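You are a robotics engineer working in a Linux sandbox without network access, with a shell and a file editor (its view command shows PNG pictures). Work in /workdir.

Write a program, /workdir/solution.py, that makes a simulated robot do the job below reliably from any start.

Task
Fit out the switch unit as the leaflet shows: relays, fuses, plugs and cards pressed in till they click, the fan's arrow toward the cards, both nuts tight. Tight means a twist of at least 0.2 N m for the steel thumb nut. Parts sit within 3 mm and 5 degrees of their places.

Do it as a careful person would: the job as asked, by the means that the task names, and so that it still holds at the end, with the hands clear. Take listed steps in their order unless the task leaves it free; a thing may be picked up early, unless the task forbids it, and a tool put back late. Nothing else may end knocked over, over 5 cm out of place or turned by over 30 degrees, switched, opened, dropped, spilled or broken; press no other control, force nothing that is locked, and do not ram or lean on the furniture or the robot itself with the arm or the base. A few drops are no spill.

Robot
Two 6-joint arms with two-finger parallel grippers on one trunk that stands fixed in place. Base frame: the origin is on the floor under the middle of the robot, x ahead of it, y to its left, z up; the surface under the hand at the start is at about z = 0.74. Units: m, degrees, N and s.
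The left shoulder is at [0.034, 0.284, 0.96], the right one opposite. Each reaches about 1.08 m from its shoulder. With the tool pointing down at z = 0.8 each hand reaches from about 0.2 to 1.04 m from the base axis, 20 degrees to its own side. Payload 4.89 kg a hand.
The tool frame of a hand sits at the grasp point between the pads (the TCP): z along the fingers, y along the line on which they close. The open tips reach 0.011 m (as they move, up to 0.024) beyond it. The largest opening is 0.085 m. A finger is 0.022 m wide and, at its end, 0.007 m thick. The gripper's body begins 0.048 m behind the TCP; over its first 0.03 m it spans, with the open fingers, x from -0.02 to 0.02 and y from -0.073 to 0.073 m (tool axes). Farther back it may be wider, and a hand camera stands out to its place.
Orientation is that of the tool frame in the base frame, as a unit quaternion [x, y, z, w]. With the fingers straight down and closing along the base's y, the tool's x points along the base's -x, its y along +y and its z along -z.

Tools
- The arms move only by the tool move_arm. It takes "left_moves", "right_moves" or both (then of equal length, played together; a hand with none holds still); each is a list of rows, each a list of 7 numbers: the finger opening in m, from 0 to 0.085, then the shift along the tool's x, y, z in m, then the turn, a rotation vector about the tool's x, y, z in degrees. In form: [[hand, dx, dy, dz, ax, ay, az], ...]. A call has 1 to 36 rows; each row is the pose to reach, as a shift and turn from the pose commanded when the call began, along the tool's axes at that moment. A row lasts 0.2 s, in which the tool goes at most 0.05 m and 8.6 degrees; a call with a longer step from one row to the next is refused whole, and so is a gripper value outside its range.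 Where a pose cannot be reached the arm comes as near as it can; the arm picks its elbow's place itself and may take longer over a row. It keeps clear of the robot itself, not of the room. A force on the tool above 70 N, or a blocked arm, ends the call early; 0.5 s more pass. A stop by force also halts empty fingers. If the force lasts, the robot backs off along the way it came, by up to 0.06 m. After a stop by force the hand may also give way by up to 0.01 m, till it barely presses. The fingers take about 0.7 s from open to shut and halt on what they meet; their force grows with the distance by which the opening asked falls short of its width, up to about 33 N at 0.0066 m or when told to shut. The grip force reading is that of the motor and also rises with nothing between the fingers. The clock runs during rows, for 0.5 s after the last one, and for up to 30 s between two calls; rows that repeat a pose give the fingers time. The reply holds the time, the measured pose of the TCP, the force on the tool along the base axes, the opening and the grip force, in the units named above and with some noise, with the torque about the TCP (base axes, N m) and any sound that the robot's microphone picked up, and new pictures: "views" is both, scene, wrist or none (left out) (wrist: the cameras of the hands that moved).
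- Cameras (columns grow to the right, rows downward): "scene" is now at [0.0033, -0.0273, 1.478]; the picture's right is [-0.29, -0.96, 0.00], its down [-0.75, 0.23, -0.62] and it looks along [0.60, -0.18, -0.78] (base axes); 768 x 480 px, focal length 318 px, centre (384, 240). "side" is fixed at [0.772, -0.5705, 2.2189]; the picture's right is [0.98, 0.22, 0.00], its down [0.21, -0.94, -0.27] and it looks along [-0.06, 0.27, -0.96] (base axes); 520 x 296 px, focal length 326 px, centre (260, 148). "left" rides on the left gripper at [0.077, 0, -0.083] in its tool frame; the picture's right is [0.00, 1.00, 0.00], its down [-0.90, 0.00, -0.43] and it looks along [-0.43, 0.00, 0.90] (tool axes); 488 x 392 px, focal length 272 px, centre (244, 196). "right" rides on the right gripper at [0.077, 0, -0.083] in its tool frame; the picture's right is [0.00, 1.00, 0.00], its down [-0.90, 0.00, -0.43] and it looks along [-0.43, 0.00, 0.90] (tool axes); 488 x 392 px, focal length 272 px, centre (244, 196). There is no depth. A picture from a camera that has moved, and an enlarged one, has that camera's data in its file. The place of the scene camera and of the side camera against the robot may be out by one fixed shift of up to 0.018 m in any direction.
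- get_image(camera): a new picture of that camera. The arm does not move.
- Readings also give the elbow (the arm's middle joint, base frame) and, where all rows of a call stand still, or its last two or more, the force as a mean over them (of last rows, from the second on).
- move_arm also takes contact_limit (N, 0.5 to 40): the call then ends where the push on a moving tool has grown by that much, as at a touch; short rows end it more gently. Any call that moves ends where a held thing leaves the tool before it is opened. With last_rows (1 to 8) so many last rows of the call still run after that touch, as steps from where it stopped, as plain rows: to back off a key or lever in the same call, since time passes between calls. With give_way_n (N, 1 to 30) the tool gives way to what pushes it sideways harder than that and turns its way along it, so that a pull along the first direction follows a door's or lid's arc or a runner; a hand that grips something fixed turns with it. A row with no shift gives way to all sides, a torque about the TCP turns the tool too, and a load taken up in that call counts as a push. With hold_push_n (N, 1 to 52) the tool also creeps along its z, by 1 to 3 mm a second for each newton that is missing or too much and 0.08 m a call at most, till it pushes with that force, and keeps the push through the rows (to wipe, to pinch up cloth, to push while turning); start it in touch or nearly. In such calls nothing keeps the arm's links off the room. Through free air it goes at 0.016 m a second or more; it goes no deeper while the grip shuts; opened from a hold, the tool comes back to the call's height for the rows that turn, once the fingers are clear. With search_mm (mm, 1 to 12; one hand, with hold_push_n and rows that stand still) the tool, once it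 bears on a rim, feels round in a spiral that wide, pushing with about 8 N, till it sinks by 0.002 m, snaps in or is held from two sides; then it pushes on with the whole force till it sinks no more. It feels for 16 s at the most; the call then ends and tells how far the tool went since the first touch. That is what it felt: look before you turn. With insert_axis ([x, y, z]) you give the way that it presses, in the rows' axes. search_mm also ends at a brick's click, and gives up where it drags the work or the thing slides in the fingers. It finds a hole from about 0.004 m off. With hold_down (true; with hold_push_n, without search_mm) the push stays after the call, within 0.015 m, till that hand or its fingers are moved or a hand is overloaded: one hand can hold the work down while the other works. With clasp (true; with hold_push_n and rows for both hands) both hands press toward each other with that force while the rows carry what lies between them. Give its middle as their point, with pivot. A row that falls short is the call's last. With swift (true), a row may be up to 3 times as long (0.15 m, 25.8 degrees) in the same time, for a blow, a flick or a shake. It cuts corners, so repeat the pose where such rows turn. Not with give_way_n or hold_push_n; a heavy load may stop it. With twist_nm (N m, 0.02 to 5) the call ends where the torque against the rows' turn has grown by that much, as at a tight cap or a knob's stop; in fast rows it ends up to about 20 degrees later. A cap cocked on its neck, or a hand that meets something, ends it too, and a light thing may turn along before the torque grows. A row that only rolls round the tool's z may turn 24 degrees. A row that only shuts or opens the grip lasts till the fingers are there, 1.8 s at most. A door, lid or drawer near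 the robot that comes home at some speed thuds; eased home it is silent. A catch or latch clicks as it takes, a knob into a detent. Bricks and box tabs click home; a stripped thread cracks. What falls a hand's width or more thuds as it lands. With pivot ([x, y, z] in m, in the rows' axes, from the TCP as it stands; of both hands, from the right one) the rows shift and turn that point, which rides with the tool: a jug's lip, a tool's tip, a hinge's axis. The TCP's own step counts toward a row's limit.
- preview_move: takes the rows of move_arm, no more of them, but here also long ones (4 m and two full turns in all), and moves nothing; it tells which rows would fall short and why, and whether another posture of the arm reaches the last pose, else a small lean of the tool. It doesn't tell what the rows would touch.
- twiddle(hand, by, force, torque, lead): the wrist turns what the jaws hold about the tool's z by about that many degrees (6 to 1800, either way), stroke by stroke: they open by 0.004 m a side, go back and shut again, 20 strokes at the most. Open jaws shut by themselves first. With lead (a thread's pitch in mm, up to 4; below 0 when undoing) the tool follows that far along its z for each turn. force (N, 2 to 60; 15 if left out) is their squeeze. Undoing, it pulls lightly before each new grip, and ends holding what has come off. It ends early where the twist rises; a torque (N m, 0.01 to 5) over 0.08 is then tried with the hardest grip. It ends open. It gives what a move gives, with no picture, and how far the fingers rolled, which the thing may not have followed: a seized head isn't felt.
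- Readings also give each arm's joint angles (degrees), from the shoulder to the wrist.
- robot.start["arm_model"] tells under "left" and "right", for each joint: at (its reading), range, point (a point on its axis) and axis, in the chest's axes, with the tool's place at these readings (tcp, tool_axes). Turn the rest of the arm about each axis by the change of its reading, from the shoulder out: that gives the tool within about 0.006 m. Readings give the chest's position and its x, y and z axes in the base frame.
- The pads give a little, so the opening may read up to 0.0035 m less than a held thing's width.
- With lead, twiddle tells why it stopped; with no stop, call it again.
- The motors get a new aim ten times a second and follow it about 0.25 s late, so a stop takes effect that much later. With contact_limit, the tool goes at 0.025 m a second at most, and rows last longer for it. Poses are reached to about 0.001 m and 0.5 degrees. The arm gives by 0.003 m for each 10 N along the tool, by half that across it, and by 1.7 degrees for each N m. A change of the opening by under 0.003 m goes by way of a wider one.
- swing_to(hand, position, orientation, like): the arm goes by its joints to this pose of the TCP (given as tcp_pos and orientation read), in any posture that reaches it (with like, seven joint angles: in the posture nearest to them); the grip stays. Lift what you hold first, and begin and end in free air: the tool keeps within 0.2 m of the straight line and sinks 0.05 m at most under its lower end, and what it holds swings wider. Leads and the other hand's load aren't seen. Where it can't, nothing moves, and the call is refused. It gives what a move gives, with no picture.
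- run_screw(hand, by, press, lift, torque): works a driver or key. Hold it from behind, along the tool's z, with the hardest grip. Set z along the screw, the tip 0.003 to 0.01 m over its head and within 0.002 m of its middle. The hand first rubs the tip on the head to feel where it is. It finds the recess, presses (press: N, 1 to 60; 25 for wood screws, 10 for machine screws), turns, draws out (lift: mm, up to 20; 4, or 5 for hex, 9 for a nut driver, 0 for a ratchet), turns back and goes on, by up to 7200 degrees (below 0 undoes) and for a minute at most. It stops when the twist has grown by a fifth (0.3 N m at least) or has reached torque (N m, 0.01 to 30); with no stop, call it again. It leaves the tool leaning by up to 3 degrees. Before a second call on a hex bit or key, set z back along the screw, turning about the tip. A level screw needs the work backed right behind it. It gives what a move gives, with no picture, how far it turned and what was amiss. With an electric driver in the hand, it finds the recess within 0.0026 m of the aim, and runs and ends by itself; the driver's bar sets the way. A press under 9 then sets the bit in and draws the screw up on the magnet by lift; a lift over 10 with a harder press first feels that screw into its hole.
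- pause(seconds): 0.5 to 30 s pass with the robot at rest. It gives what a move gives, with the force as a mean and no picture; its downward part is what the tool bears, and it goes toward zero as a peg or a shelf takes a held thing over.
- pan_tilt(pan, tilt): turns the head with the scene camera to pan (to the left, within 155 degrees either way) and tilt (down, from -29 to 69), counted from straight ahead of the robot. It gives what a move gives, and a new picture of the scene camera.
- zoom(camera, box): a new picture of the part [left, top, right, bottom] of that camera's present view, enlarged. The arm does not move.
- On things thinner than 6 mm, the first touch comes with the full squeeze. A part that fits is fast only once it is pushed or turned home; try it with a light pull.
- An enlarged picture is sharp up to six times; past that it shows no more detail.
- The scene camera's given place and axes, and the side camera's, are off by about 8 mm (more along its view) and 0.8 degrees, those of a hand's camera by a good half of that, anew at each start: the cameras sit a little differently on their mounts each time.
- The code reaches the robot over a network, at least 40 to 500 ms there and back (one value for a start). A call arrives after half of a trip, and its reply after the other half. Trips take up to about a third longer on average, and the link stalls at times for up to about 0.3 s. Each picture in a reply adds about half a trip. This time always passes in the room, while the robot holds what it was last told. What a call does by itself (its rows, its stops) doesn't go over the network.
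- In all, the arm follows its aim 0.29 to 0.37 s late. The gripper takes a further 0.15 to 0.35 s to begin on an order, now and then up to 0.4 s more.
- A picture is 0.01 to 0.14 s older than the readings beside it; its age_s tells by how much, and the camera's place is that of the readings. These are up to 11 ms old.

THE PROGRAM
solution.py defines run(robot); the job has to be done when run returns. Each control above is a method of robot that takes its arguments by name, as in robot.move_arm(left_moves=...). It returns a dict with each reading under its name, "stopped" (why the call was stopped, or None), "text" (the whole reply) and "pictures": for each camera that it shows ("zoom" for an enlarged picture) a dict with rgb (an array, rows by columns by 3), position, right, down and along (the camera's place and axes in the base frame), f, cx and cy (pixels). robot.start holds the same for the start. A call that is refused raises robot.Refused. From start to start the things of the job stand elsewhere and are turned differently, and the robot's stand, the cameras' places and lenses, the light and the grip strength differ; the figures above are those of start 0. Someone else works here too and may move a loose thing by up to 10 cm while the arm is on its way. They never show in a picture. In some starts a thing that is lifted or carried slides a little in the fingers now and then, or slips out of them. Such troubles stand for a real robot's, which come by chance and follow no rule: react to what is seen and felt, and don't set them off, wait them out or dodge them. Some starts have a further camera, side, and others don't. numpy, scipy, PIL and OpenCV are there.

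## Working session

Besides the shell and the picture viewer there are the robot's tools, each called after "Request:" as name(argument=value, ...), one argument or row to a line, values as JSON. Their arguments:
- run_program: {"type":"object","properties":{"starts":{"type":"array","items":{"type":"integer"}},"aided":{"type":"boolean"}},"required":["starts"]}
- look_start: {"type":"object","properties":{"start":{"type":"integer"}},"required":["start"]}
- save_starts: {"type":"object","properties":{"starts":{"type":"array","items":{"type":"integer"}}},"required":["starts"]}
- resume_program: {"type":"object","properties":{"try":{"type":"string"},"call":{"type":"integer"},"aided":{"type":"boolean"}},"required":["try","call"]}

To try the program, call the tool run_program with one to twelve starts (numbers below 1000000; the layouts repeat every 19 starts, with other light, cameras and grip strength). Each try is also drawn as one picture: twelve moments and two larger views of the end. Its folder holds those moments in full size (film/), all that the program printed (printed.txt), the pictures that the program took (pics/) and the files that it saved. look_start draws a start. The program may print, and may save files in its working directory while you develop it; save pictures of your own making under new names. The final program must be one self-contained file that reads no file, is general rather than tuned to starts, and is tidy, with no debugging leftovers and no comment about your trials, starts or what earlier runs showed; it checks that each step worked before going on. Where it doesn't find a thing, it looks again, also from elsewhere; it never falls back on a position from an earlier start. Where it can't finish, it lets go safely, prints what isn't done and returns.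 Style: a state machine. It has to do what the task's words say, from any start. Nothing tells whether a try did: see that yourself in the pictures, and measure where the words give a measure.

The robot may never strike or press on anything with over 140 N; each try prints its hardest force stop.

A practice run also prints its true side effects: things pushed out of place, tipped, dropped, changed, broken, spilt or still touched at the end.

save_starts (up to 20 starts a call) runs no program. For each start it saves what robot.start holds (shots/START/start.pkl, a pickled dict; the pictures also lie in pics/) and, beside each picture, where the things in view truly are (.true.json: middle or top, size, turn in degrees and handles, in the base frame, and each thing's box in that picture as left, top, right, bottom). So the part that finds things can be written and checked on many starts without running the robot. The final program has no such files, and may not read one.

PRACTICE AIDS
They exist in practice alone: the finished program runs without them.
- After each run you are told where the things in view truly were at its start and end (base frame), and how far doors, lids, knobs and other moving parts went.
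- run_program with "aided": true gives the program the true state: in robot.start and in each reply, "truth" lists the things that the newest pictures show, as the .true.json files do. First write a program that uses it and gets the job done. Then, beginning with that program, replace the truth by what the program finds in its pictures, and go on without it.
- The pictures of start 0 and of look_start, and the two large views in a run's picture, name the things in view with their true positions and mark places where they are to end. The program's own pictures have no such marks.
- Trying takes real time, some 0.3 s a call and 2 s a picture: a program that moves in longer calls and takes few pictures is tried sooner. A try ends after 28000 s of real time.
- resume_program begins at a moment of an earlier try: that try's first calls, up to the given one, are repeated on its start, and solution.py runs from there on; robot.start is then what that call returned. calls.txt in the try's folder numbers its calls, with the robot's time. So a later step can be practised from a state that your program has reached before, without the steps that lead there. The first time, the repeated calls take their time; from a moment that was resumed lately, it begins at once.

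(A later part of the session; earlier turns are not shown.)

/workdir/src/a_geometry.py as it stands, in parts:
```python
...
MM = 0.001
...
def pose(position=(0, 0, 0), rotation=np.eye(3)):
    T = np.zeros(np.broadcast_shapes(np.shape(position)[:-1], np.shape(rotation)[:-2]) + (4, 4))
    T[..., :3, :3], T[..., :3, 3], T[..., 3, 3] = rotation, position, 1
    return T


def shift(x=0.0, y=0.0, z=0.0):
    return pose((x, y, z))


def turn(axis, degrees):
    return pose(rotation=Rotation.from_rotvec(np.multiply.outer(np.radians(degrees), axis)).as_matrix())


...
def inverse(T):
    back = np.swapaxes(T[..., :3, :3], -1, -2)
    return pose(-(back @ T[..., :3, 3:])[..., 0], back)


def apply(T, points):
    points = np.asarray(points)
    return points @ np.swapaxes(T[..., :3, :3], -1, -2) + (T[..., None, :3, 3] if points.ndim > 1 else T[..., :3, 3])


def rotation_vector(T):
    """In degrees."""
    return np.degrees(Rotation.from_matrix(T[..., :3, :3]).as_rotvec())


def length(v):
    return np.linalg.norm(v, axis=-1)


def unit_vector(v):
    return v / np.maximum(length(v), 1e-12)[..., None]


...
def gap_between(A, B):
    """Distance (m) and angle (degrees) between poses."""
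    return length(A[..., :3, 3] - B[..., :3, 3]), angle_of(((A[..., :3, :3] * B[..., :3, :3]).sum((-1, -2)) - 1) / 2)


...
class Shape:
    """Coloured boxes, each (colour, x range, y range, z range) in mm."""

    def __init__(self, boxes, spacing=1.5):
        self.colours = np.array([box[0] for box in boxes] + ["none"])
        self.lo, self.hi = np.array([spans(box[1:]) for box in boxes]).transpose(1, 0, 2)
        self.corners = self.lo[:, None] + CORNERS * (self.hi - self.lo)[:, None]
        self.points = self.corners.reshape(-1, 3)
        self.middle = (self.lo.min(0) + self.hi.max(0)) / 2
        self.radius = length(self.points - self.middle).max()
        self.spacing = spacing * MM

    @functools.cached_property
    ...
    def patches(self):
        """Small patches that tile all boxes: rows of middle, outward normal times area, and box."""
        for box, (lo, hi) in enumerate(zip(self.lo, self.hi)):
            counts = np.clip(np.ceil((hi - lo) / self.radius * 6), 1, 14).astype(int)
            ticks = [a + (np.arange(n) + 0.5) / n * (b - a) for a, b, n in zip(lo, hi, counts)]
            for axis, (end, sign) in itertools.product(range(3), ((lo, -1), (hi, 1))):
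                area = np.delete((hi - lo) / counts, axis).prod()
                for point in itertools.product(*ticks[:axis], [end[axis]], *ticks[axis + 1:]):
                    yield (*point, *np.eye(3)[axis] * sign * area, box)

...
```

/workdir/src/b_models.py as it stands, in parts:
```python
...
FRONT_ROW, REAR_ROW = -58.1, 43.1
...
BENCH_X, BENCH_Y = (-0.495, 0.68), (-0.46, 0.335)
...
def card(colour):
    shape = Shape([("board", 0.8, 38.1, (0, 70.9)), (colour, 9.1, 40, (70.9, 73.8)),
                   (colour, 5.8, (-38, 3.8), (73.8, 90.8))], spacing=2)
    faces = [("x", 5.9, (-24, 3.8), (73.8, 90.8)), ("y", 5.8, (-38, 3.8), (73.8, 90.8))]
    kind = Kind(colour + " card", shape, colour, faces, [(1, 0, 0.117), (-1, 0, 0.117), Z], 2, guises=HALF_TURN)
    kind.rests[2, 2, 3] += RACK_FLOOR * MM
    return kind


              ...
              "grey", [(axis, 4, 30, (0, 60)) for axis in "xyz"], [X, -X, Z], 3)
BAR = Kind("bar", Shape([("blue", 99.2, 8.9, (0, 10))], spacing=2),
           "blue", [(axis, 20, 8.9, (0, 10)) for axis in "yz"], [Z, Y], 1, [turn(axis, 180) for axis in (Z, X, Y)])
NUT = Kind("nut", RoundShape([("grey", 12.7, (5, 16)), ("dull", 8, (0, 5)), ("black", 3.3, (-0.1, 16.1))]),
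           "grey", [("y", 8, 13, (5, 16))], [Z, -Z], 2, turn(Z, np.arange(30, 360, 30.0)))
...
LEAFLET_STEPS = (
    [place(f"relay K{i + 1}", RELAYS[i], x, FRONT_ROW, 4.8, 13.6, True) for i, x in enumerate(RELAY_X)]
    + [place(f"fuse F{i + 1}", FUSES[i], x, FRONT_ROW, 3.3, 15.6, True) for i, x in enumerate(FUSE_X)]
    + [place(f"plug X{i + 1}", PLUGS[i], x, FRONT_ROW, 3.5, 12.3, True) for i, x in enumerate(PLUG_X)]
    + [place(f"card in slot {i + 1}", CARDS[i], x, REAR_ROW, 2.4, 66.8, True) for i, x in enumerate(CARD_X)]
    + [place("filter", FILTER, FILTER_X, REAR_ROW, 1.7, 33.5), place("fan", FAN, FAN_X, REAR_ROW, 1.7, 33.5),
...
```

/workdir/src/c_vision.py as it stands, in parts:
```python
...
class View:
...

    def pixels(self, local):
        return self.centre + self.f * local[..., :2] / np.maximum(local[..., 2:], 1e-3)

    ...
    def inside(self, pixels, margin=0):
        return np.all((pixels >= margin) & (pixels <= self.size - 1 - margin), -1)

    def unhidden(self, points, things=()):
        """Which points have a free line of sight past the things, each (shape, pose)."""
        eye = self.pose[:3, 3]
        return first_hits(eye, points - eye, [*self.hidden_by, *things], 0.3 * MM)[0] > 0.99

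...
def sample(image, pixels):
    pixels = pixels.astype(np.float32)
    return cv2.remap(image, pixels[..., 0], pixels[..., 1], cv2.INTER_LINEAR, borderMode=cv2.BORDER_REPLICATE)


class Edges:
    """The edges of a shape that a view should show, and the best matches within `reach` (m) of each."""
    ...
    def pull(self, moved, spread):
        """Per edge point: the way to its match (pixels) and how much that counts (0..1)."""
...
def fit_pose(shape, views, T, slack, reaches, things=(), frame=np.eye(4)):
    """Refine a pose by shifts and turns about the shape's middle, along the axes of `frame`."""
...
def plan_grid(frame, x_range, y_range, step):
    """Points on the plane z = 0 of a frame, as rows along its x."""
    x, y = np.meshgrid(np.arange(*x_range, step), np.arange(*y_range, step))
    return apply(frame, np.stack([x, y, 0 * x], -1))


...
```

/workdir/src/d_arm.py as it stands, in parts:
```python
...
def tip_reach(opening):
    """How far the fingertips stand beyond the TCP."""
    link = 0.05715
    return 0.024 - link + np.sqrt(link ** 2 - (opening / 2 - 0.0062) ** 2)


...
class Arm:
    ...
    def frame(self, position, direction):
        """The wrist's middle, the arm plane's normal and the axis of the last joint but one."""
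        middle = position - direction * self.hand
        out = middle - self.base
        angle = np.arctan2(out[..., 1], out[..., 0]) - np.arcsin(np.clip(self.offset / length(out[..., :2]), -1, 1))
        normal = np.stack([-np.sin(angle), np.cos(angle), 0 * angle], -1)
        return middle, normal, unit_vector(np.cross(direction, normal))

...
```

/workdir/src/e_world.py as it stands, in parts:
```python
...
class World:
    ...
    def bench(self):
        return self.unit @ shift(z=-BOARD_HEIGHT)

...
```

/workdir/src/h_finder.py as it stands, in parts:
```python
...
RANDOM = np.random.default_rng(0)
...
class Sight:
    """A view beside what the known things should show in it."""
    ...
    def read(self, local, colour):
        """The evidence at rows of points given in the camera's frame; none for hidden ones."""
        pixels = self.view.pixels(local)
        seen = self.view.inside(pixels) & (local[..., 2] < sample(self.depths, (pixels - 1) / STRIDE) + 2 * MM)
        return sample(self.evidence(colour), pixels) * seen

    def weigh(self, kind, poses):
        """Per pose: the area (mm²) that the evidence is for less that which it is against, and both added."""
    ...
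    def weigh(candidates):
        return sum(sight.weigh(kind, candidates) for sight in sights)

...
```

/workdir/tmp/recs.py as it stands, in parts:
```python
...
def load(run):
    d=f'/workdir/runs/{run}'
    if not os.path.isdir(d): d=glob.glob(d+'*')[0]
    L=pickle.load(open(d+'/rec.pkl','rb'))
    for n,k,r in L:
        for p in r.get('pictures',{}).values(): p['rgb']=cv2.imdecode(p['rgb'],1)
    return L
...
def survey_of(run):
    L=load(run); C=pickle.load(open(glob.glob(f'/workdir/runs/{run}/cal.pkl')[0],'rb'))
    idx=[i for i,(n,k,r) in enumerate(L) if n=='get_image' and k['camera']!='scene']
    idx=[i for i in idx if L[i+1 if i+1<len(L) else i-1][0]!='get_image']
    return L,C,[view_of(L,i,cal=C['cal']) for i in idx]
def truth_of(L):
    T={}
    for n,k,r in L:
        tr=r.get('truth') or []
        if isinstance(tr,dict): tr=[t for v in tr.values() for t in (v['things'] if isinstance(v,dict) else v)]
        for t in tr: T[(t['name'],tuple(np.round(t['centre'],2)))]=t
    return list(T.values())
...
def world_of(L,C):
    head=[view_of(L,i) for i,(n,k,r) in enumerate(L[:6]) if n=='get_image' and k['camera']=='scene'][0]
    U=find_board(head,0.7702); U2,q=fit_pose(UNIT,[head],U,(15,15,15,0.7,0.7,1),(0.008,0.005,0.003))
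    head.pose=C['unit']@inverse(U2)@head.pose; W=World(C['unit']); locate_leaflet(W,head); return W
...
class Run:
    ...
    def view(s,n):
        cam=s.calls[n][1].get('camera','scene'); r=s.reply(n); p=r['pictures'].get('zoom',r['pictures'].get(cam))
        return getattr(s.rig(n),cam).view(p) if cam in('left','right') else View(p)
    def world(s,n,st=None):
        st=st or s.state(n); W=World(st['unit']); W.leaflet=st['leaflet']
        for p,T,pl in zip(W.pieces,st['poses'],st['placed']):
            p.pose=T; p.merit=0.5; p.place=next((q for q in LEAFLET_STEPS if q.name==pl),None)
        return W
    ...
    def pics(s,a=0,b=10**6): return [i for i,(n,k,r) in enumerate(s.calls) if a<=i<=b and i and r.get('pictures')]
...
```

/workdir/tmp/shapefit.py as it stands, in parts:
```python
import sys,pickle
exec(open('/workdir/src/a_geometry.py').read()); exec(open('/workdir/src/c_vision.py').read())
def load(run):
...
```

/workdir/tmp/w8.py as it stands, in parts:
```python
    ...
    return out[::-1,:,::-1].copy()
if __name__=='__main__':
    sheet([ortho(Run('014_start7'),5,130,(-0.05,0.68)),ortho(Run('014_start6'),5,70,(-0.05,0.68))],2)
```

View /workdir/tmp/a.png

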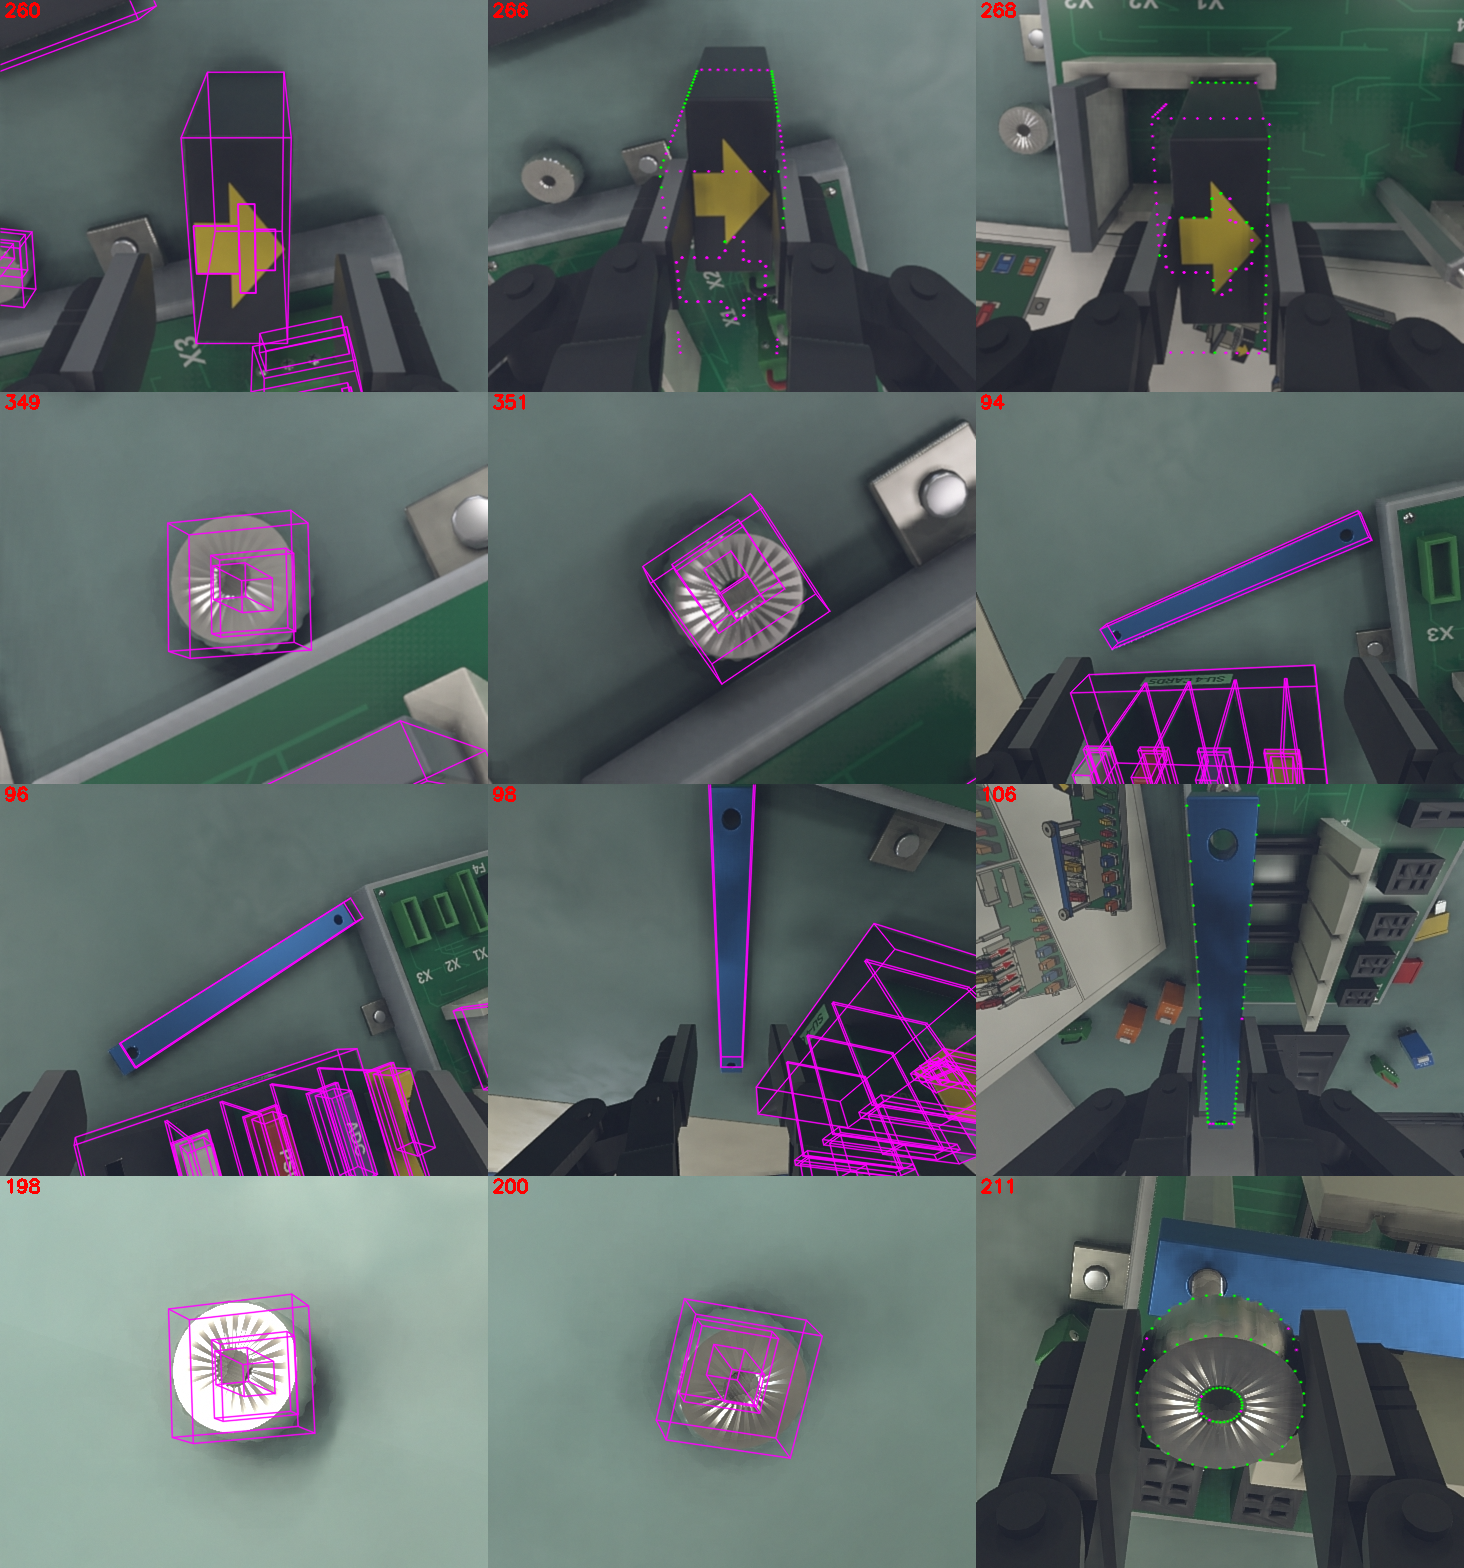

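```bash
cd /workdir && python3 - <<'EOF'
def sub(f,a,b,n=1):
    s=open(f).read(); assert s.count(a)>=1,(f,a); open(f,'w').write(s.replace(a,b,n))
sub('src/a_geometry.py','''    """Coloured boxes, each (colour, x range, y range, z range) in mm."""

    def __init__(self, boxes, spacing=1.5):''','''    """Coloured boxes, each (colour, x range, y range, z range) in mm; edges and faces are sampled at spacing and grain."""

    def __init__(self, boxes, spacing=1.5, grain=None):''')
sub('src/a_geometry.py','        self.spacing = spacing * MM\n','        self.spacing, self.grain = spacing * MM, grain * MM if grain else self.radius / 6\n')
sub('src/a_geometry.py','np.clip(np.ceil((hi - lo) / self.radius * 6), 1, 14).astype(int)','np.ceil((hi - lo) / self.grain).astype(int)')
sub('src/b_models.py','(0, 10))], spacing=2),','(0, 10))], spacing=2, grain=3.5),')
sub('src/b_models.py','''[("board", 0.8, 38.1, (0, 70.9)), (colour''','''[("board", 0.8, 38.1, (8.5, 70.9)), ("board", 0.8, (-29, 16), (0, 8.5)), (colour''')
sub('src/b_models.py','x, REAR_ROW, 2.4, 66.8, True)','x, REAR_ROW, 2.4, 58.3, True)')
sub('src/c_vision.py','''    def pixels(self, local):''','''    def edge_field(self, blur):
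        """Per pixel: a vector up to 1 long, at twice the angle of the edges within `blur` pixels of it."""
        root = np.sqrt(self.smooth + 0.01)
        across, down = (cv2.Sobel(root, cv2.CV_32F, *order, scale=1 / 8) for order in ((1, 0), (0, 1)))
        tensor = np.stack([down ** 2 - across ** 2, -2 * across * down, down ** 2 + across ** 2], -1).sum(2)
        tensor = cv2.GaussianBlur(tensor, (0, 0), blur)
        return tensor[..., :2] / (tensor[..., 2:] + 3e-4 / blur)

    def alignment(self, field, points, tangents):
        """From -1 to 1: how well an edge field runs along the tangents at rows of points, all in the camera's frame."""
        pixels = self.pixels(points)
        x, y = np.moveaxis(tangents[..., :2] * points[..., 2:] - points[..., :2] * tangents[..., 2:], -1, 0)
        cosine, sine = np.moveaxis(sample(field, pixels), -1, 0)
        return (cosine * (x * x - y * y) + sine * 2 * x * y) / (x * x + y * y + 1e-12) * self.inside(pixels)

    def pixels(self, local):''')
EOF
cat > tmp/m1.py <<'EOF'
# collect in-hand pictures
exec(open('/workdir/tmp/recs.py').read())
out=[]
for run in sorted(glob.glob('/workdir/runs/01[34]_*')):
    R=Run(os.path.basename(run))
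    for e in R.logs:
        if e[1]=='measure':
            st=e[2]; v=R.view(st['n']); W=R.world(0,st); k=W.pieces[st['piece']].kind; T=v.tool@st['held']
            tr=R.calls[st['n']][2].get('truth') or []; c=apply(T,k.shape.middle)
            t=min(tr,key=lambda t:length(c-t['centre']),default=None)
            d=None if t is None or length(c-t['centre'])>0.035 or k is NUT else v.tool[:3,:3].T@(t['centre']-c)
            out.append((os.path.basename(run),st['n'],k.name,d))
pickle.dump(out,open('/workdir/tmp/M.pkl','wb')); print(len(out),collections.Counter(o[2].split()[-1] for o in out))
print([(o[0][4:],o[1],o[2],(o[3]*1000).round()) for o in out if o[3] is not None and length(o[3])>0.0025])
EOF
cat > tmp/meas.py <<'EOF'
def slides_near(count, spread):
    steps = RANDOM.normal(size=(count, 3)) * (RANDOM.random((count, 3)) < 0.7) * spread
    return pose(steps * (MM, 0, MM)) @ turn(Y, steps[:, 1])

def held_pose(kind, view, world, held, width):
    shape, things, sight = kind.shape, world.things(), Sight(view, world)
    pads = view.tool @ shift(z=tip_reach(width) - 0.008)
    rest, expected = inverse(pads) @ view.tool @ held, view.tool @ held
    down = unit_vector(-pads[2, :3] * (1, 0, 1))
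    edges = Edges(view, shape, expected, MM, things)
    slides = (pose(np.outer(np.arange(0, 34, 1.5), down * MM))[:, None] @ slides_near(90, (3, 8, 3))).reshape(-1, 4, 4)
    slides[::90] = pose(np.outer(np.arange(0, 34, 1.5), down * MM))
    points, tangents = (a[edges.index].astype(np.float32) for a in shape.edges)
    weights = 0.3 + np.abs(edges.normals[:, 1])
    weights /= weights.sum()
    area = sight.weigh(kind, expected[None])[1, 0] + 30
    for blur, count, spread in ((1.2, 16, (1.5, 3, 1.5)), (0.6, 6, (0.6, 1.2, 0.6)), (0.4, 4, None)):
        relative = (inverse(view.pose) @ pads @ slides @ rest).astype(np.float32)
        field = view.edge_field(blur * MM * view.f / 0.13)
        scores = view.alignment(field, apply(relative, points), tangents @ relative[:, :3, :3].swapaxes(1, 2)) @ weights
        scores += CW * sight.weigh(kind, pads @ slides @ rest)[0] / area
        scores -= 0.002 * gap_between(slides, np.eye(4))[1]
        chosen = []
        for i in np.argsort(-scores)[:400]:
            distance, angle = gap_between(slides[chosen], slides[i])
            if len(chosen) < count and not np.any((distance < 2 * MM) & (angle < 4)):
                chosen.append(i)
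        slides = slides[chosen]
        if spread:
            slides = np.concatenate([slides, (slides[:, None] @ slides_near(40, spread)).reshape(-1, 4, 4)])
    same = fit_pose(shape, [view], expected, (0.7, 0.3, 0.4, 0.3, 1.2, 0.3), (2.5 * MM, 1.2 * MM), things, view.tool)
    slid = [fit_pose(shape, [view], T, (1, 0.3, 1, 0.3, 2, 0.3), (1.5 * MM, MM), things, view.tool) for T in pads @ slides @ rest]
    res=[]
    for T,q in [same]+slid:
        e=Edges(view,shape,T,MM,things)
        w=e.pull(np.zeros(len(e.index)),0.3*MM)[1] if len(e.index) else np.zeros(0)
        ny=np.abs(e.normals[:,1])
        S=inverse(pads)@T@inverse(rest)
        res.append((inverse(view.tool)@T,q,w.sum(),len(w),w@ny,ny.sum(),*(sight.weigh(kind,T[None])[:,0]/area),S[:3,3]@down*1000,length(np.cross(S[:3,3],down))*1000,rotation_vector(S)[1]))
    return res
CW=0.25
EOF
cat > tmp/m2.py <<'EOF'
exec(open('/workdir/tmp/recs.py').read()); exec(open('/workdir/tmp/meas.py').read())
import time
M=pickle.load(open('/workdir/tmp/M.pkl','rb')); part=int(sys.argv[1]); out=[]; R=None; last=None
runs=sorted({m[0] for m in M})[part::2]
for run,n,name,d in M:
    if run not in runs: continue
    if run!=last: R=Run(run); last=run
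    st=[e[2] for e in R.logs if e[1]=='measure' and e[2]['n']==n][0]
    v=R.view(n); W=R.world(0,st); k=W.pieces[st['piece']].kind; held=st['held']
    pads=shift(z=tip_reach(st['width'])-0.008); down=unit_vector(-v.tool[2,:3]*(1,0,1))
    cases=[('none',np.eye(4))]
    bad=(d is not None and length(d)>0.0025) or (run,n) in (('014_start0',171),('014_start8',161),('014_start12',218),('014_start12',220),('014_start12',266),('013_start20',203),('013_start11',218))
    if not bad: cases+=[[('d4',pose(-down*0.004)),('d7',pose(-down*0.007)),('d14',pose(-down*0.014)),('r10',turn(Y,10*(-1)**(n//4)))][(n+i)%4] for i in (0,1)]
    for c,S in cases:
        t=time.process_time(); res=held_pose(k,v,W,pads@S@inverse(pads)@held,st['width'])
        out.append((run,n,name,'real' if bad else c,held,res,time.process_time()-t,v.tool,d))
pickle.dump(out,open(f'/workdir/tmp/M{part}.pkl','wb'))
EOF
export OMP_NUM_THREADS=1 OPENBLAS_NUM_THREADS=1; python3 tmp/m1.py && (time (python3 tmp/m2.py 0 & python3 tmp/m2.py 1; wait)) 2>&1 | tail -8
```

```text
230 Counter({'card': 55, 'nut': 37, 'relay': 35, 'plug': 30, 'fan': 21, 'filter': 18, 'bar': 18, 'fuse': 16})
[('start20', 185, 'red fuse', array([-3., -0.,  1.])), ('start1', 97, 'short plug', array([0., 0., 3.])), ('start1', 135, 'medium plug', array([0., 0., 4.])), ('start1', 293, 'fan', array([0., 0., 6.])), ('start12', 242, 'filter', array([-0., -0., -4.])), ('start12', 244, 'filter', array([-0., -0., -4.])), ('start12', 266, 'fan', array([ 1., -1., 29.])), ('start12', 268, 'fan', array([-7.,  0., 16.])), ('start12', 282, 'fan', array([-7.,  1., 15.])), ('start3', 104, 'bar', array([-8.,  0.,  2.])), ('start3', 106, 'bar', array([-8., -0.,  2.])), ('start4', 280, 'white card', array([ 2., -1.,  6.])), ('start4', 292, 'white card', array([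 7., -1.,  6.]))]

real	1m50.690s
user	3m19.303s
sys	0m4.654s
```

```bash
cd /workdir && cat > tmp/m3.py <<'EOF'
exec(open('/workdir/tmp/recs.py').read())
O=sum((pickle.load(open(f'/workdir/tmp/M{i}.pkl','rb')) for i in (0,1)),[])
K={p.kind.name:p.kind for p in LEAFLET_STEPS}
print('time',np.mean([o[6] for o in O]))
def choose(res,P):
    def sc(i):
        H,q,w,n,wy,ny,net,tot,along,side,ang=res[i]
        s=P[0]*(w-0.15*n)+(wy-P[1]*ny)
        base=P[0]*res[0][3]+res[0][5]
        return s/base+P[2]*net-(i>0)*(P[3]+P[4]*side+P[5]*abs(ang)+P[6]*abs(along))
    return max(range(len(res)),key=sc)
def ev(P,show=False):
    tab=collections.defaultdict(list)
    for run,n,name,c,held,res,t,tool,d in O:
        H=res[choose(res,P)][0]; k=K[name]
        if c=='real':
            if show and d is not None: print(run[4:],n,name,(d*1000).round(),'->',((apply(H,k.shape.middle)-apply(held,k.shape.middle))*1000).round(),rotation_vector(H@inverse(held))[1].round())
            continue
        e=(inverse(held)@H)[:3,3]*1000; e0=(inverse(held)@res[0][0])[:3,3]*1000 if c=='none' else 0
        tab[name.split()[-1],c].append(length(e[:2])>2.5 or abs(e[2])>3 or (c=='none' and choose(res,P)>0 and length((e-e0)[:2])>1))
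    if show:
        for kind in dict.fromkeys(k for k,_ in tab): print(kind,' '.join(f"{c}:{sum(tab[kind,c])}/{len(tab[kind,c])}" for c in('none','d4','d7','d14','r10')))
    return sum(sum(v)*(6 if c=='none' else 0.5 if c=='r10' else 1) for (k,c),v in tab.items())
P=[0.3,0.15,0.1,0.05,0.01,0.005,0.001]; best=ev(P); print(best)
for it in range(2):
  for i,vals in enumerate([(0.1,0.3,0.6,1),(0,0.15,0.3),(0,0.1,0.2,0.4,0.6),(0.02,0.04,0.06,0.09),(0.005,0.01,0.02,0.03),(0.002,0.005,0.01),(0,0.001,0.003,0.006)]):
    for v in vals:
        Q=list(P); Q[i]=v; s=ev(Q)
        if s<best: best,P=s,Q
print(P,ev(P,True))
EOF
export OMP_NUM_THREADS=1 OPENBLAS_NUM_THREADS=1; python3 tmp/m3.py
```

```text
time 0.30677154400153406
98.5
start11 218 red fuse [ 1.  0. -0.] -> [-0. -0.  0.] -1.0
start20 185 red fuse [-3. -0.  1.] -> [-2. -0. -0.] 1.0
start20 203 red fuse [-0.  1.  0.] -> [ 1. -0.  4.] 10.0
start12 242 filter [-0. -0. -4.] -> [ 0.  0. -4.] -0.0
start12 244 filter [-0. -0. -4.] -> [ 0.  0. -0.] -1.0
start12 266 fan [ 1. -1. 29.] -> [ 0. -0. 30.] -2.0
start12 268 fan [-7.  0. 16.] -> [-0. -0.  0.] -0.0
start12 282 fan [-7.  1. 15.] -> [ 0. -0.  0.] 0.0
start4 280 white card [ 2. -1.  6.] -> [ 3. -0.  5.] 3.0
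start4 292 white card [ 7. -1.  6.] -> [ 7. -0.  7.] 10.0
start1 97 short plug [0. 0. 3.] -> [1. 0. 0.] -1.0
start1 135 medium plug [0. 0. 4.] -> [2. 0. 1.] -0.0
start1 293 fan [0. 0. 6.] -> [-0. -0.  7.] 1.0
start3 104 bar [-8.  0.  2.] -> [-0.  0.  0.] -0.0
start3 106 bar [-8. -0.  2.] -> [-1. -0. -1.] -1.0
relay none:0/35 d4:1/17 d7:1/18 d14:1/18 r10:1/17
fuse none:0/13 d4:3/6 d7:3/7 d14:4/7 r10:4/6
card none:0/49 d4:2/24 d7:2/24 d14:2/25 r10:8/25
plug none:0/28 d4:5/14 d7:2/14 d14:4/14 r10:3/14
filter none:0/16 d4:3/8 d7:3/8 d14:2/8 r10:5/8
fan none:0/17 d4:0/9 d7:0/8 d14:0/8 r10:0/9
bar none:0/16 d4:4/8 d7:1/8 d14:3/8 r10:2/8
nut none:0/37 d4:7/20 d7:1/17 d14:1/17 r10:2/20
[0.3, 0.3, 0, 0.06, 0.03, 0.005, 0.001] 67.5
```

```bash
cd /workdir && sed -i "s/        H=res\[choose(res,P)\]\[0\]; k=K\[name\]/        H=res[choose(res,P)][0]; k=K[name]\n        if (run,n) in (('013_start20',203),('013_start11',218)): c='none'/; s/(6 if c=='none'/(12 if c=='none'/; s/(0.002,0.005,0.01)/(0.002,0.005,0.008,0.012,0.016)/; s/(0.005,0.01,0.02,0.03)/(0.01,0.02,0.03,0.045)/" tmp/m3.py && cat >> tmp/m3.py <<'EOF'
for o in O:
    if (o[0],o[1])==('013_start20',203): print(np.array([r[1:] for r in o[5]]).round(2))
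EOF
export OMP_NUM_THREADS=1 OPENBLAS_NUM_THREADS=1; python3 tmp/m3.py
```

```text
time 0.30677154400153406
134.5
start20 185 red fuse [-3. -0.  1.] -> [-2. -0. -0.] 1.0
start12 242 filter [-0. -0. -4.] -> [ 0.  0. -4.] -0.0
start12 244 filter [-0. -0. -4.] -> [ 0.  0. -4.] 2.0
start12 266 fan [ 1. -1. 29.] -> [ 0. -0. 30.] -2.0
start12 268 fan [-7.  0. 16.] -> [-8.  0. 17.] 7.0
start12 282 fan [-7.  1. 15.] -> [-6.  1. 16.] 8.0
start4 280 white card [ 2. -1.  6.] -> [ 3. -0.  5.] 3.0
start4 292 white card [ 7. -1.  6.] -> [ 2. -0.  2.] 1.0
start1 97 short plug [0. 0. 3.] -> [-2.  0.  5.] -3.0
start1 135 medium plug [0. 0. 4.] -> [-0. -0.  4.] 0.0
start1 293 fan [0. 0. 6.] -> [-0. -0.  7.] 1.0
start3 104 bar [-8.  0.  2.] -> [-1.  0. -1.] -1.0
start3 106 bar [-8. -0.  2.] -> [-1. -0. -1.] -1.0
relay none:0/35 d4:1/17 d7:1/18 d14:1/18 r10:1/17
fuse none:0/15 d4:1/6 d7:3/7 d14:4/7 r10:4/6
card none:0/49 d4:2/24 d7:3/24 d14:2/25 r10:14/25
plug none:0/28 d4:5/14 d7:2/14 d14:4/14 r10:3/14
filter none:0/16 d4:2/8 d7:3/8 d14:2/8 r10:5/8
fan none:0/17 d4:0/9 d7:0/8 d14:0/8 r10:0/9
bar none:0/16 d4:3/8 d7:1/8 d14:3/8 r10:2/8
nut none:0/37 d4:6/20 d7:1/17 d14:1/17 r10:1/20
[0.1, 0.3, 0.1, 0.04, 0.03, 0.012, 0] 66.0
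[[  0.53  67.06 108.    58.72  96.63   0.55   0.88   0.13   0.19  -0.31]
 [  0.66  81.15 103.    75.27  95.14   0.69   0.75   5.54   1.74   9.36]
 [  0.61  77.93 103.    74.63  95.14   0.66   0.72   7.67   2.27   9.21]
 [  0.66  82.05 104.    75.02  95.18   0.7    0.76   3.78   1.31   9.65]
 [  0.54  75.62 107.    71.31  95.29   0.6    0.69  10.     2.84   8.88]]
```

```bash
cd /workdir && ls runs | cut -d_ -f1 | uniq -c | tail -6; ls runs | grep -E '^01[12]' | tr '\n' ' '; cat tmp/u8.py; cat > tmp/n1.py <<'EOF'
exec(open('/workdir/tmp/recs.py').read())
import time
def surveys(which):
    for run in sorted(os.listdir('/workdir/runs')):
        if run[:3] not in which: continue
        if run[:3] in ('011','012'):
            if not os.path.exists(f'/workdir/runs/{run}/cal.pkl'): continue
            L,C,views=survey_of(run); yield run,world_of(L,C),views,truth_of(L)
        else:
            R=Run(run); st=[e[2] for e in R.logs if e[2].get('state')=='select'][0]
            idx=[i for i in R.pics(4,st['n']) if R.calls[i][0]=='get_image' and R.calls[i][1]['camera']!='scene' and R.calls[i+1][0]!='get_image']
            W=R.world(0,st)
            for p in W.pieces: p.pose=None; p.merit=0
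            yield run,W,[R.view(i) for i in idx],truth_of(R.calls[:st['n']+1])
if __name__=='__main__':
  out={}
  for run,W,views,truth in surveys(sys.argv[1:]):
    t=time.process_time()
    grid=plan_grid(W.bench@shift(z=0.016),BENCH_X,BENCH_Y,0.002).astype(np.float32)
    ring=turn(Z,np.arange(0,360,22.5)); S=[]
    for v in views:
        loc=apply(inverse(v.pose).astype(np.float32),grid); u=v.pixels(loc)
        ok=v.inside(u,12)&(loc[...,2]<0.42)&(grid[...,0]>-9); 
        if ok.sum()==0: continue
        ok[ok]=v.unhidden(grid[ok],W.things())
        if ok.sum()==0: continue
        R_=v.pose[:3,:3]; f=v.edge_field(1.0); s=np.full((2,)+ok.shape,np.nan,np.float32)
        for j,r in enumerate((12.7,3.3)):
            P=loc[ok][:,None]+(ring[:,:3,0]*r*MM@R_).astype(np.float32); T=(ring[:,:3,1]@R_).astype(np.float32)
            s[j][ok]=np.concatenate([v.alignment(f,P[i:i+30000],T).mean(1) for i in range(0,len(P),30000)])
        S.append(s)
    S=np.array(S); n=np.isfinite(S[:,0]).sum(0); m=np.nansum(S,0)/(n+0.5); sc=m[0]+0.5*m[1]; res=[]
    for k in range(4):
        i=np.unravel_index(sc.argmax(),sc.shape); b=apply(inverse(W.bench),grid[i])*1000
        res.append(f'({b[0]:.0f},{b[1]:.0f}) n{n[i]} {m[0][i]:.2f}/{m[1][i]:.2f}'); sc[length(grid-grid[i])<0.02]=-1
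    print(run[:3],run[9:],' '.join(res),round(time.process_time()-t,1),flush=True)
EOF
export OMP_NUM_THREADS=1 OPENBLAS_NUM_THREADS=1; (python3 tmp/n1.py 014 013 > tmp/o1 2>&1 & python3 tmp/n1.py 012 011 > tmp/o2 2>&1; wait); cat tmp/o1 tmp/o2
```

```text
      1 009
      1 010
     12 011
     12 012
      4 013
     12 014
011_start0 011_start1 011_start10 011_start11 011_start12 011_start13 011_start16 011_start17 011_start18 011_start2 011_start6 011_start8 012_start19 012_start20 012_start22 012_start23 012_start24 012_start25 012_start26 012_start28 012_start30 012_start31 012_start33 012_start34 exec(open('/workdir/tmp/recs.py').read())
import time,resource
for s in sys.argv[1:]:
    L,C,V=survey_of(s); W=world_of(L,C); t=time.time()
    discover(W,V)
    print(s,'missing',[p.kind.name for p in W.pieces if p.pose is None],round(time.time()-t),resource.getrusage(0).ru_maxrss//1000,flush=True)
    for t in truth_of(L):
        c=np.array(t['centre']); P=min((p for p in W.parts if p.pose is not None),key=lambda p:length(apply(p.pose,p.kind.shape.middle)-c))
        e=(apply(P.pose,P.kind.shape.middle)-c)*1000; tilt=angle_of(P.pose[2,2]); yaw=heading(P.pose)
        bad=length(e)>4 or abs(tilt-t['tilt'])>8 or (t['tilt']<5 and abs(wrap((yaw-t['yaw'])*(2 if P.kind is FILTER else len(P.kind.twins[:2]))))>8) or P.kind.name.split()[0] not in t['name'].split()
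        if bad: print('  BAD',t['name'],P.kind.name,e.round(1),round(tilt),t['tilt'],round(yaw),t['yaw'])
    pickle.dump((W.unit,W.leaflet,[p.pose for p in W.pieces],{k:v for k,v in L[0][2].items()}),open(f'/workdir/tmp/W{int(s.split("start")[1])%19}.pkl','wb'))
    del L,V
013 11 (211,-78) n7 0.76/0.48 (391,248) n2 0.53/0.33 (441,-130) n2 0.25/0.55 (-195,16) n6 0.44/0.03 7.1
013 17 (249,-186) n3 0.71/0.46 (289,-76) n2 0.58/0.35 (507,-102) n2 0.35/0.46 (-459,-20) n2 0.38/0.03 7.0
013 20 (439,-168) n2 0.74/0.43 (305,-166) n2 0.56/0.37 (413,-72) n2 0.24/0.59 (235,-62) n6 0.29/0.45 6.4
013 4 (121,-112) n9 0.69/0.42 (289,-152) n2 0.54/0.39 (-183,102) n2 0.39/0.10 (-311,58) n4 0.40/0.07 7.2
014 0 (253,-164) n6 0.61/0.28 (317,-170) n2 0.43/0.40 (543,-190) n2 0.39/0.25 (441,-52) n2 0.30/0.35 6.2
014 1 (305,-166) n2 0.54/0.29 (439,-168) n2 0.48/0.19 (235,-62) n7 0.25/0.39 (-439,-0) n3 0.35/0.09 6.6
014 10 (231,-36) n6 0.69/0.27 (323,-208) n3 0.64/0.23 (427,-32) n2 0.25/0.38 (423,-206) n4 0.26/0.29 7.0
014 11 (211,-78) n6 0.74/0.46 (391,250) n3 0.65/0.42 (-335,184) n3 0.38/0.04 (435,-136) n4 0.29/0.20 6.6
014 12 (355,-132) n4 0.68/0.40 (201,46) n5 0.65/0.41 (563,-182) n2 0.34/0.48 (401,-114) n3 0.23/0.37 6.6
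014 13 (145,-180) n7 0.63/0.31 (413,-106) n3 0.63/0.24 (333,-268) n2 0.25/0.45 (-409,194) n3 0.36/0.18 6.9
014 2 (143,-194) n5 0.72/0.47 (223,-274) n5 0.50/0.27 (435,-28) n2 0.28/0.41 (-341,72) n5 0.36/0.06 6.4
014 3 (343,136) n2 0.56/0.33 (269,-274) n2 0.43/0.27 (-415,126) n2 0.40/0.19 (197,-78) n6 0.26/0.42 5.6
014 4 (289,-152) n3 0.57/0.49 (121,-112) n8 0.61/0.37 (423,-62) n2 0.28/0.50 (245,-64) n6 0.28/0.38 6.7
014 6 (485,62) n4 0.59/0.33 (463,-236) n3 0.57/0.19 (-355,60) n4 0.35/0.08 (-313,60) n4 0.37/0.03 6.4
014 7 (341,-194) n5 0.69/0.41 (491,54) n3 0.62/0.52 (457,-34) n3 0.27/0.40 (287,-52) n4 0.26/0.42 6.1
014 8 (303,-214) n4 0.64/0.44 (313,-132) n3 0.51/0.16 (331,92) n2 0.38/0.05 (467,6) n2 0.27/0.24 6.1
011 0 (253,-164) n8 0.76/0.37 (315,-170) n5 0.73/0.34 (443,-48) n1 0.23/0.41 (-319,218) n1 0.32/0.16 6.2
011 10 (231,-36) n6 0.67/0.25 (323,-208) n2 0.61/0.28 (-213,112) n5 0.39/0.06 (425,-206) n2 0.24/0.34 5.9
011 11 (211,-78) n8 0.76/0.43 (391,248) n1 0.59/0.42 (441,-130) n1 0.26/0.41 (-455,-68) n1 0.32/0.17 5.7
011 12 (201,46) n8 0.78/0.44 (355,-132) n3 0.68/0.30 (403,-114) n1 0.25/0.45 (-201,-0) n9 0.35/0.06 5.9
011 13 (145,-180) n7 0.65/0.36 (413,-104) n1 0.38/0.25 (51,120) n5 0.44/0.04 (-173,238) n3 0.41/0.07 5.6
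011 16 (201,76) n7 0.80/0.47 (141,-194) n7 0.70/0.42 (237,-54) n8 0.27/0.38 (413,-90) n1 0.21/0.46 5.7
011 17 (289,-76) n7 0.70/0.37 (249,-186) n5 0.66/0.33 (507,-98) n1 0.28/0.47 (-391,236) n1 0.36/0.20 5.9
011 18 (285,-108) n5 0.59/0.38 (359,172) n1 0.41/0.27 (-215,46) n6 0.24/0.31 (-271,58) n5 0.36/0.03 6.0
011 2 (223,-274) n5 0.76/0.40 (143,-194) n9 0.64/0.40 (437,-26) n1 0.22/0.43 (-105,-154) n9 0.35/0.03 5.8
011 6 (485,62) n1 0.41/0.18 (499,-404) n1 0.39/0.20 (253,-62) n6 0.28/0.33 (433,-70) n1 0.24/0.40 5.8
011 8 (313,-130) n5 0.72/0.31 (303,-214) n4 0.69/0.31 (469,6) n1 0.23/0.33 (-269,58) n4 0.32/0.08 5.7
012 19 (253,-164) n6 0.77/0.43 (317,-170) n4 0.73/0.48 (445,-48) n3 0.24/0.42 (-181,78) n1 0.37/0.02 6.0
012 20 (439,-168) n3 0.81/0.51 (305,-166) n3 0.51/0.45 (235,-64) n5 0.29/0.47 (413,-70) n2 0.23/0.56 5.5
012 22 (343,138) n5 0.68/0.32 (271,-274) n1 0.41/0.28 (371,-40) n3 0.26/0.40 (197,-78) n6 0.26/0.40 6.4
012 23 (121,-112) n6 0.61/0.35 (287,-152) n4 0.59/0.18 (423,-64) n2 0.28/0.50 (243,-64) n6 0.25/0.41 6.3
012 24 (245,-124) n7 0.77/0.44 (197,-60) n8 0.60/0.36 (423,-48) n3 0.31/0.51 (247,-74) n6 0.29/0.33 6.5
012 26 (341,-196) n5 0.65/0.44 (491,54) n3 0.67/0.33 (457,-34) n2 0.24/0.55 (285,-50) n4 0.25/0.29 5.6
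012 28 (129,-294) n2 0.68/0.27 (301,-90) n3 0.63/0.35 (429,-202) n1 0.23/0.51 (-393,-148) n1 0.39/-0.00 6.2
012 31 (201,46) n6 0.81/0.41 (355,-132) n2 0.52/0.27 (567,-182) n1 0.24/0.55 (401,-112) n1 0.23/0.45 5.9
012 33 (143,-118) n6 0.73/0.40 (275,-108) n4 0.51/0.32 (429,-22) n2 0.22/0.55 (253,-22) n5 0.24/0.33 6.6
```

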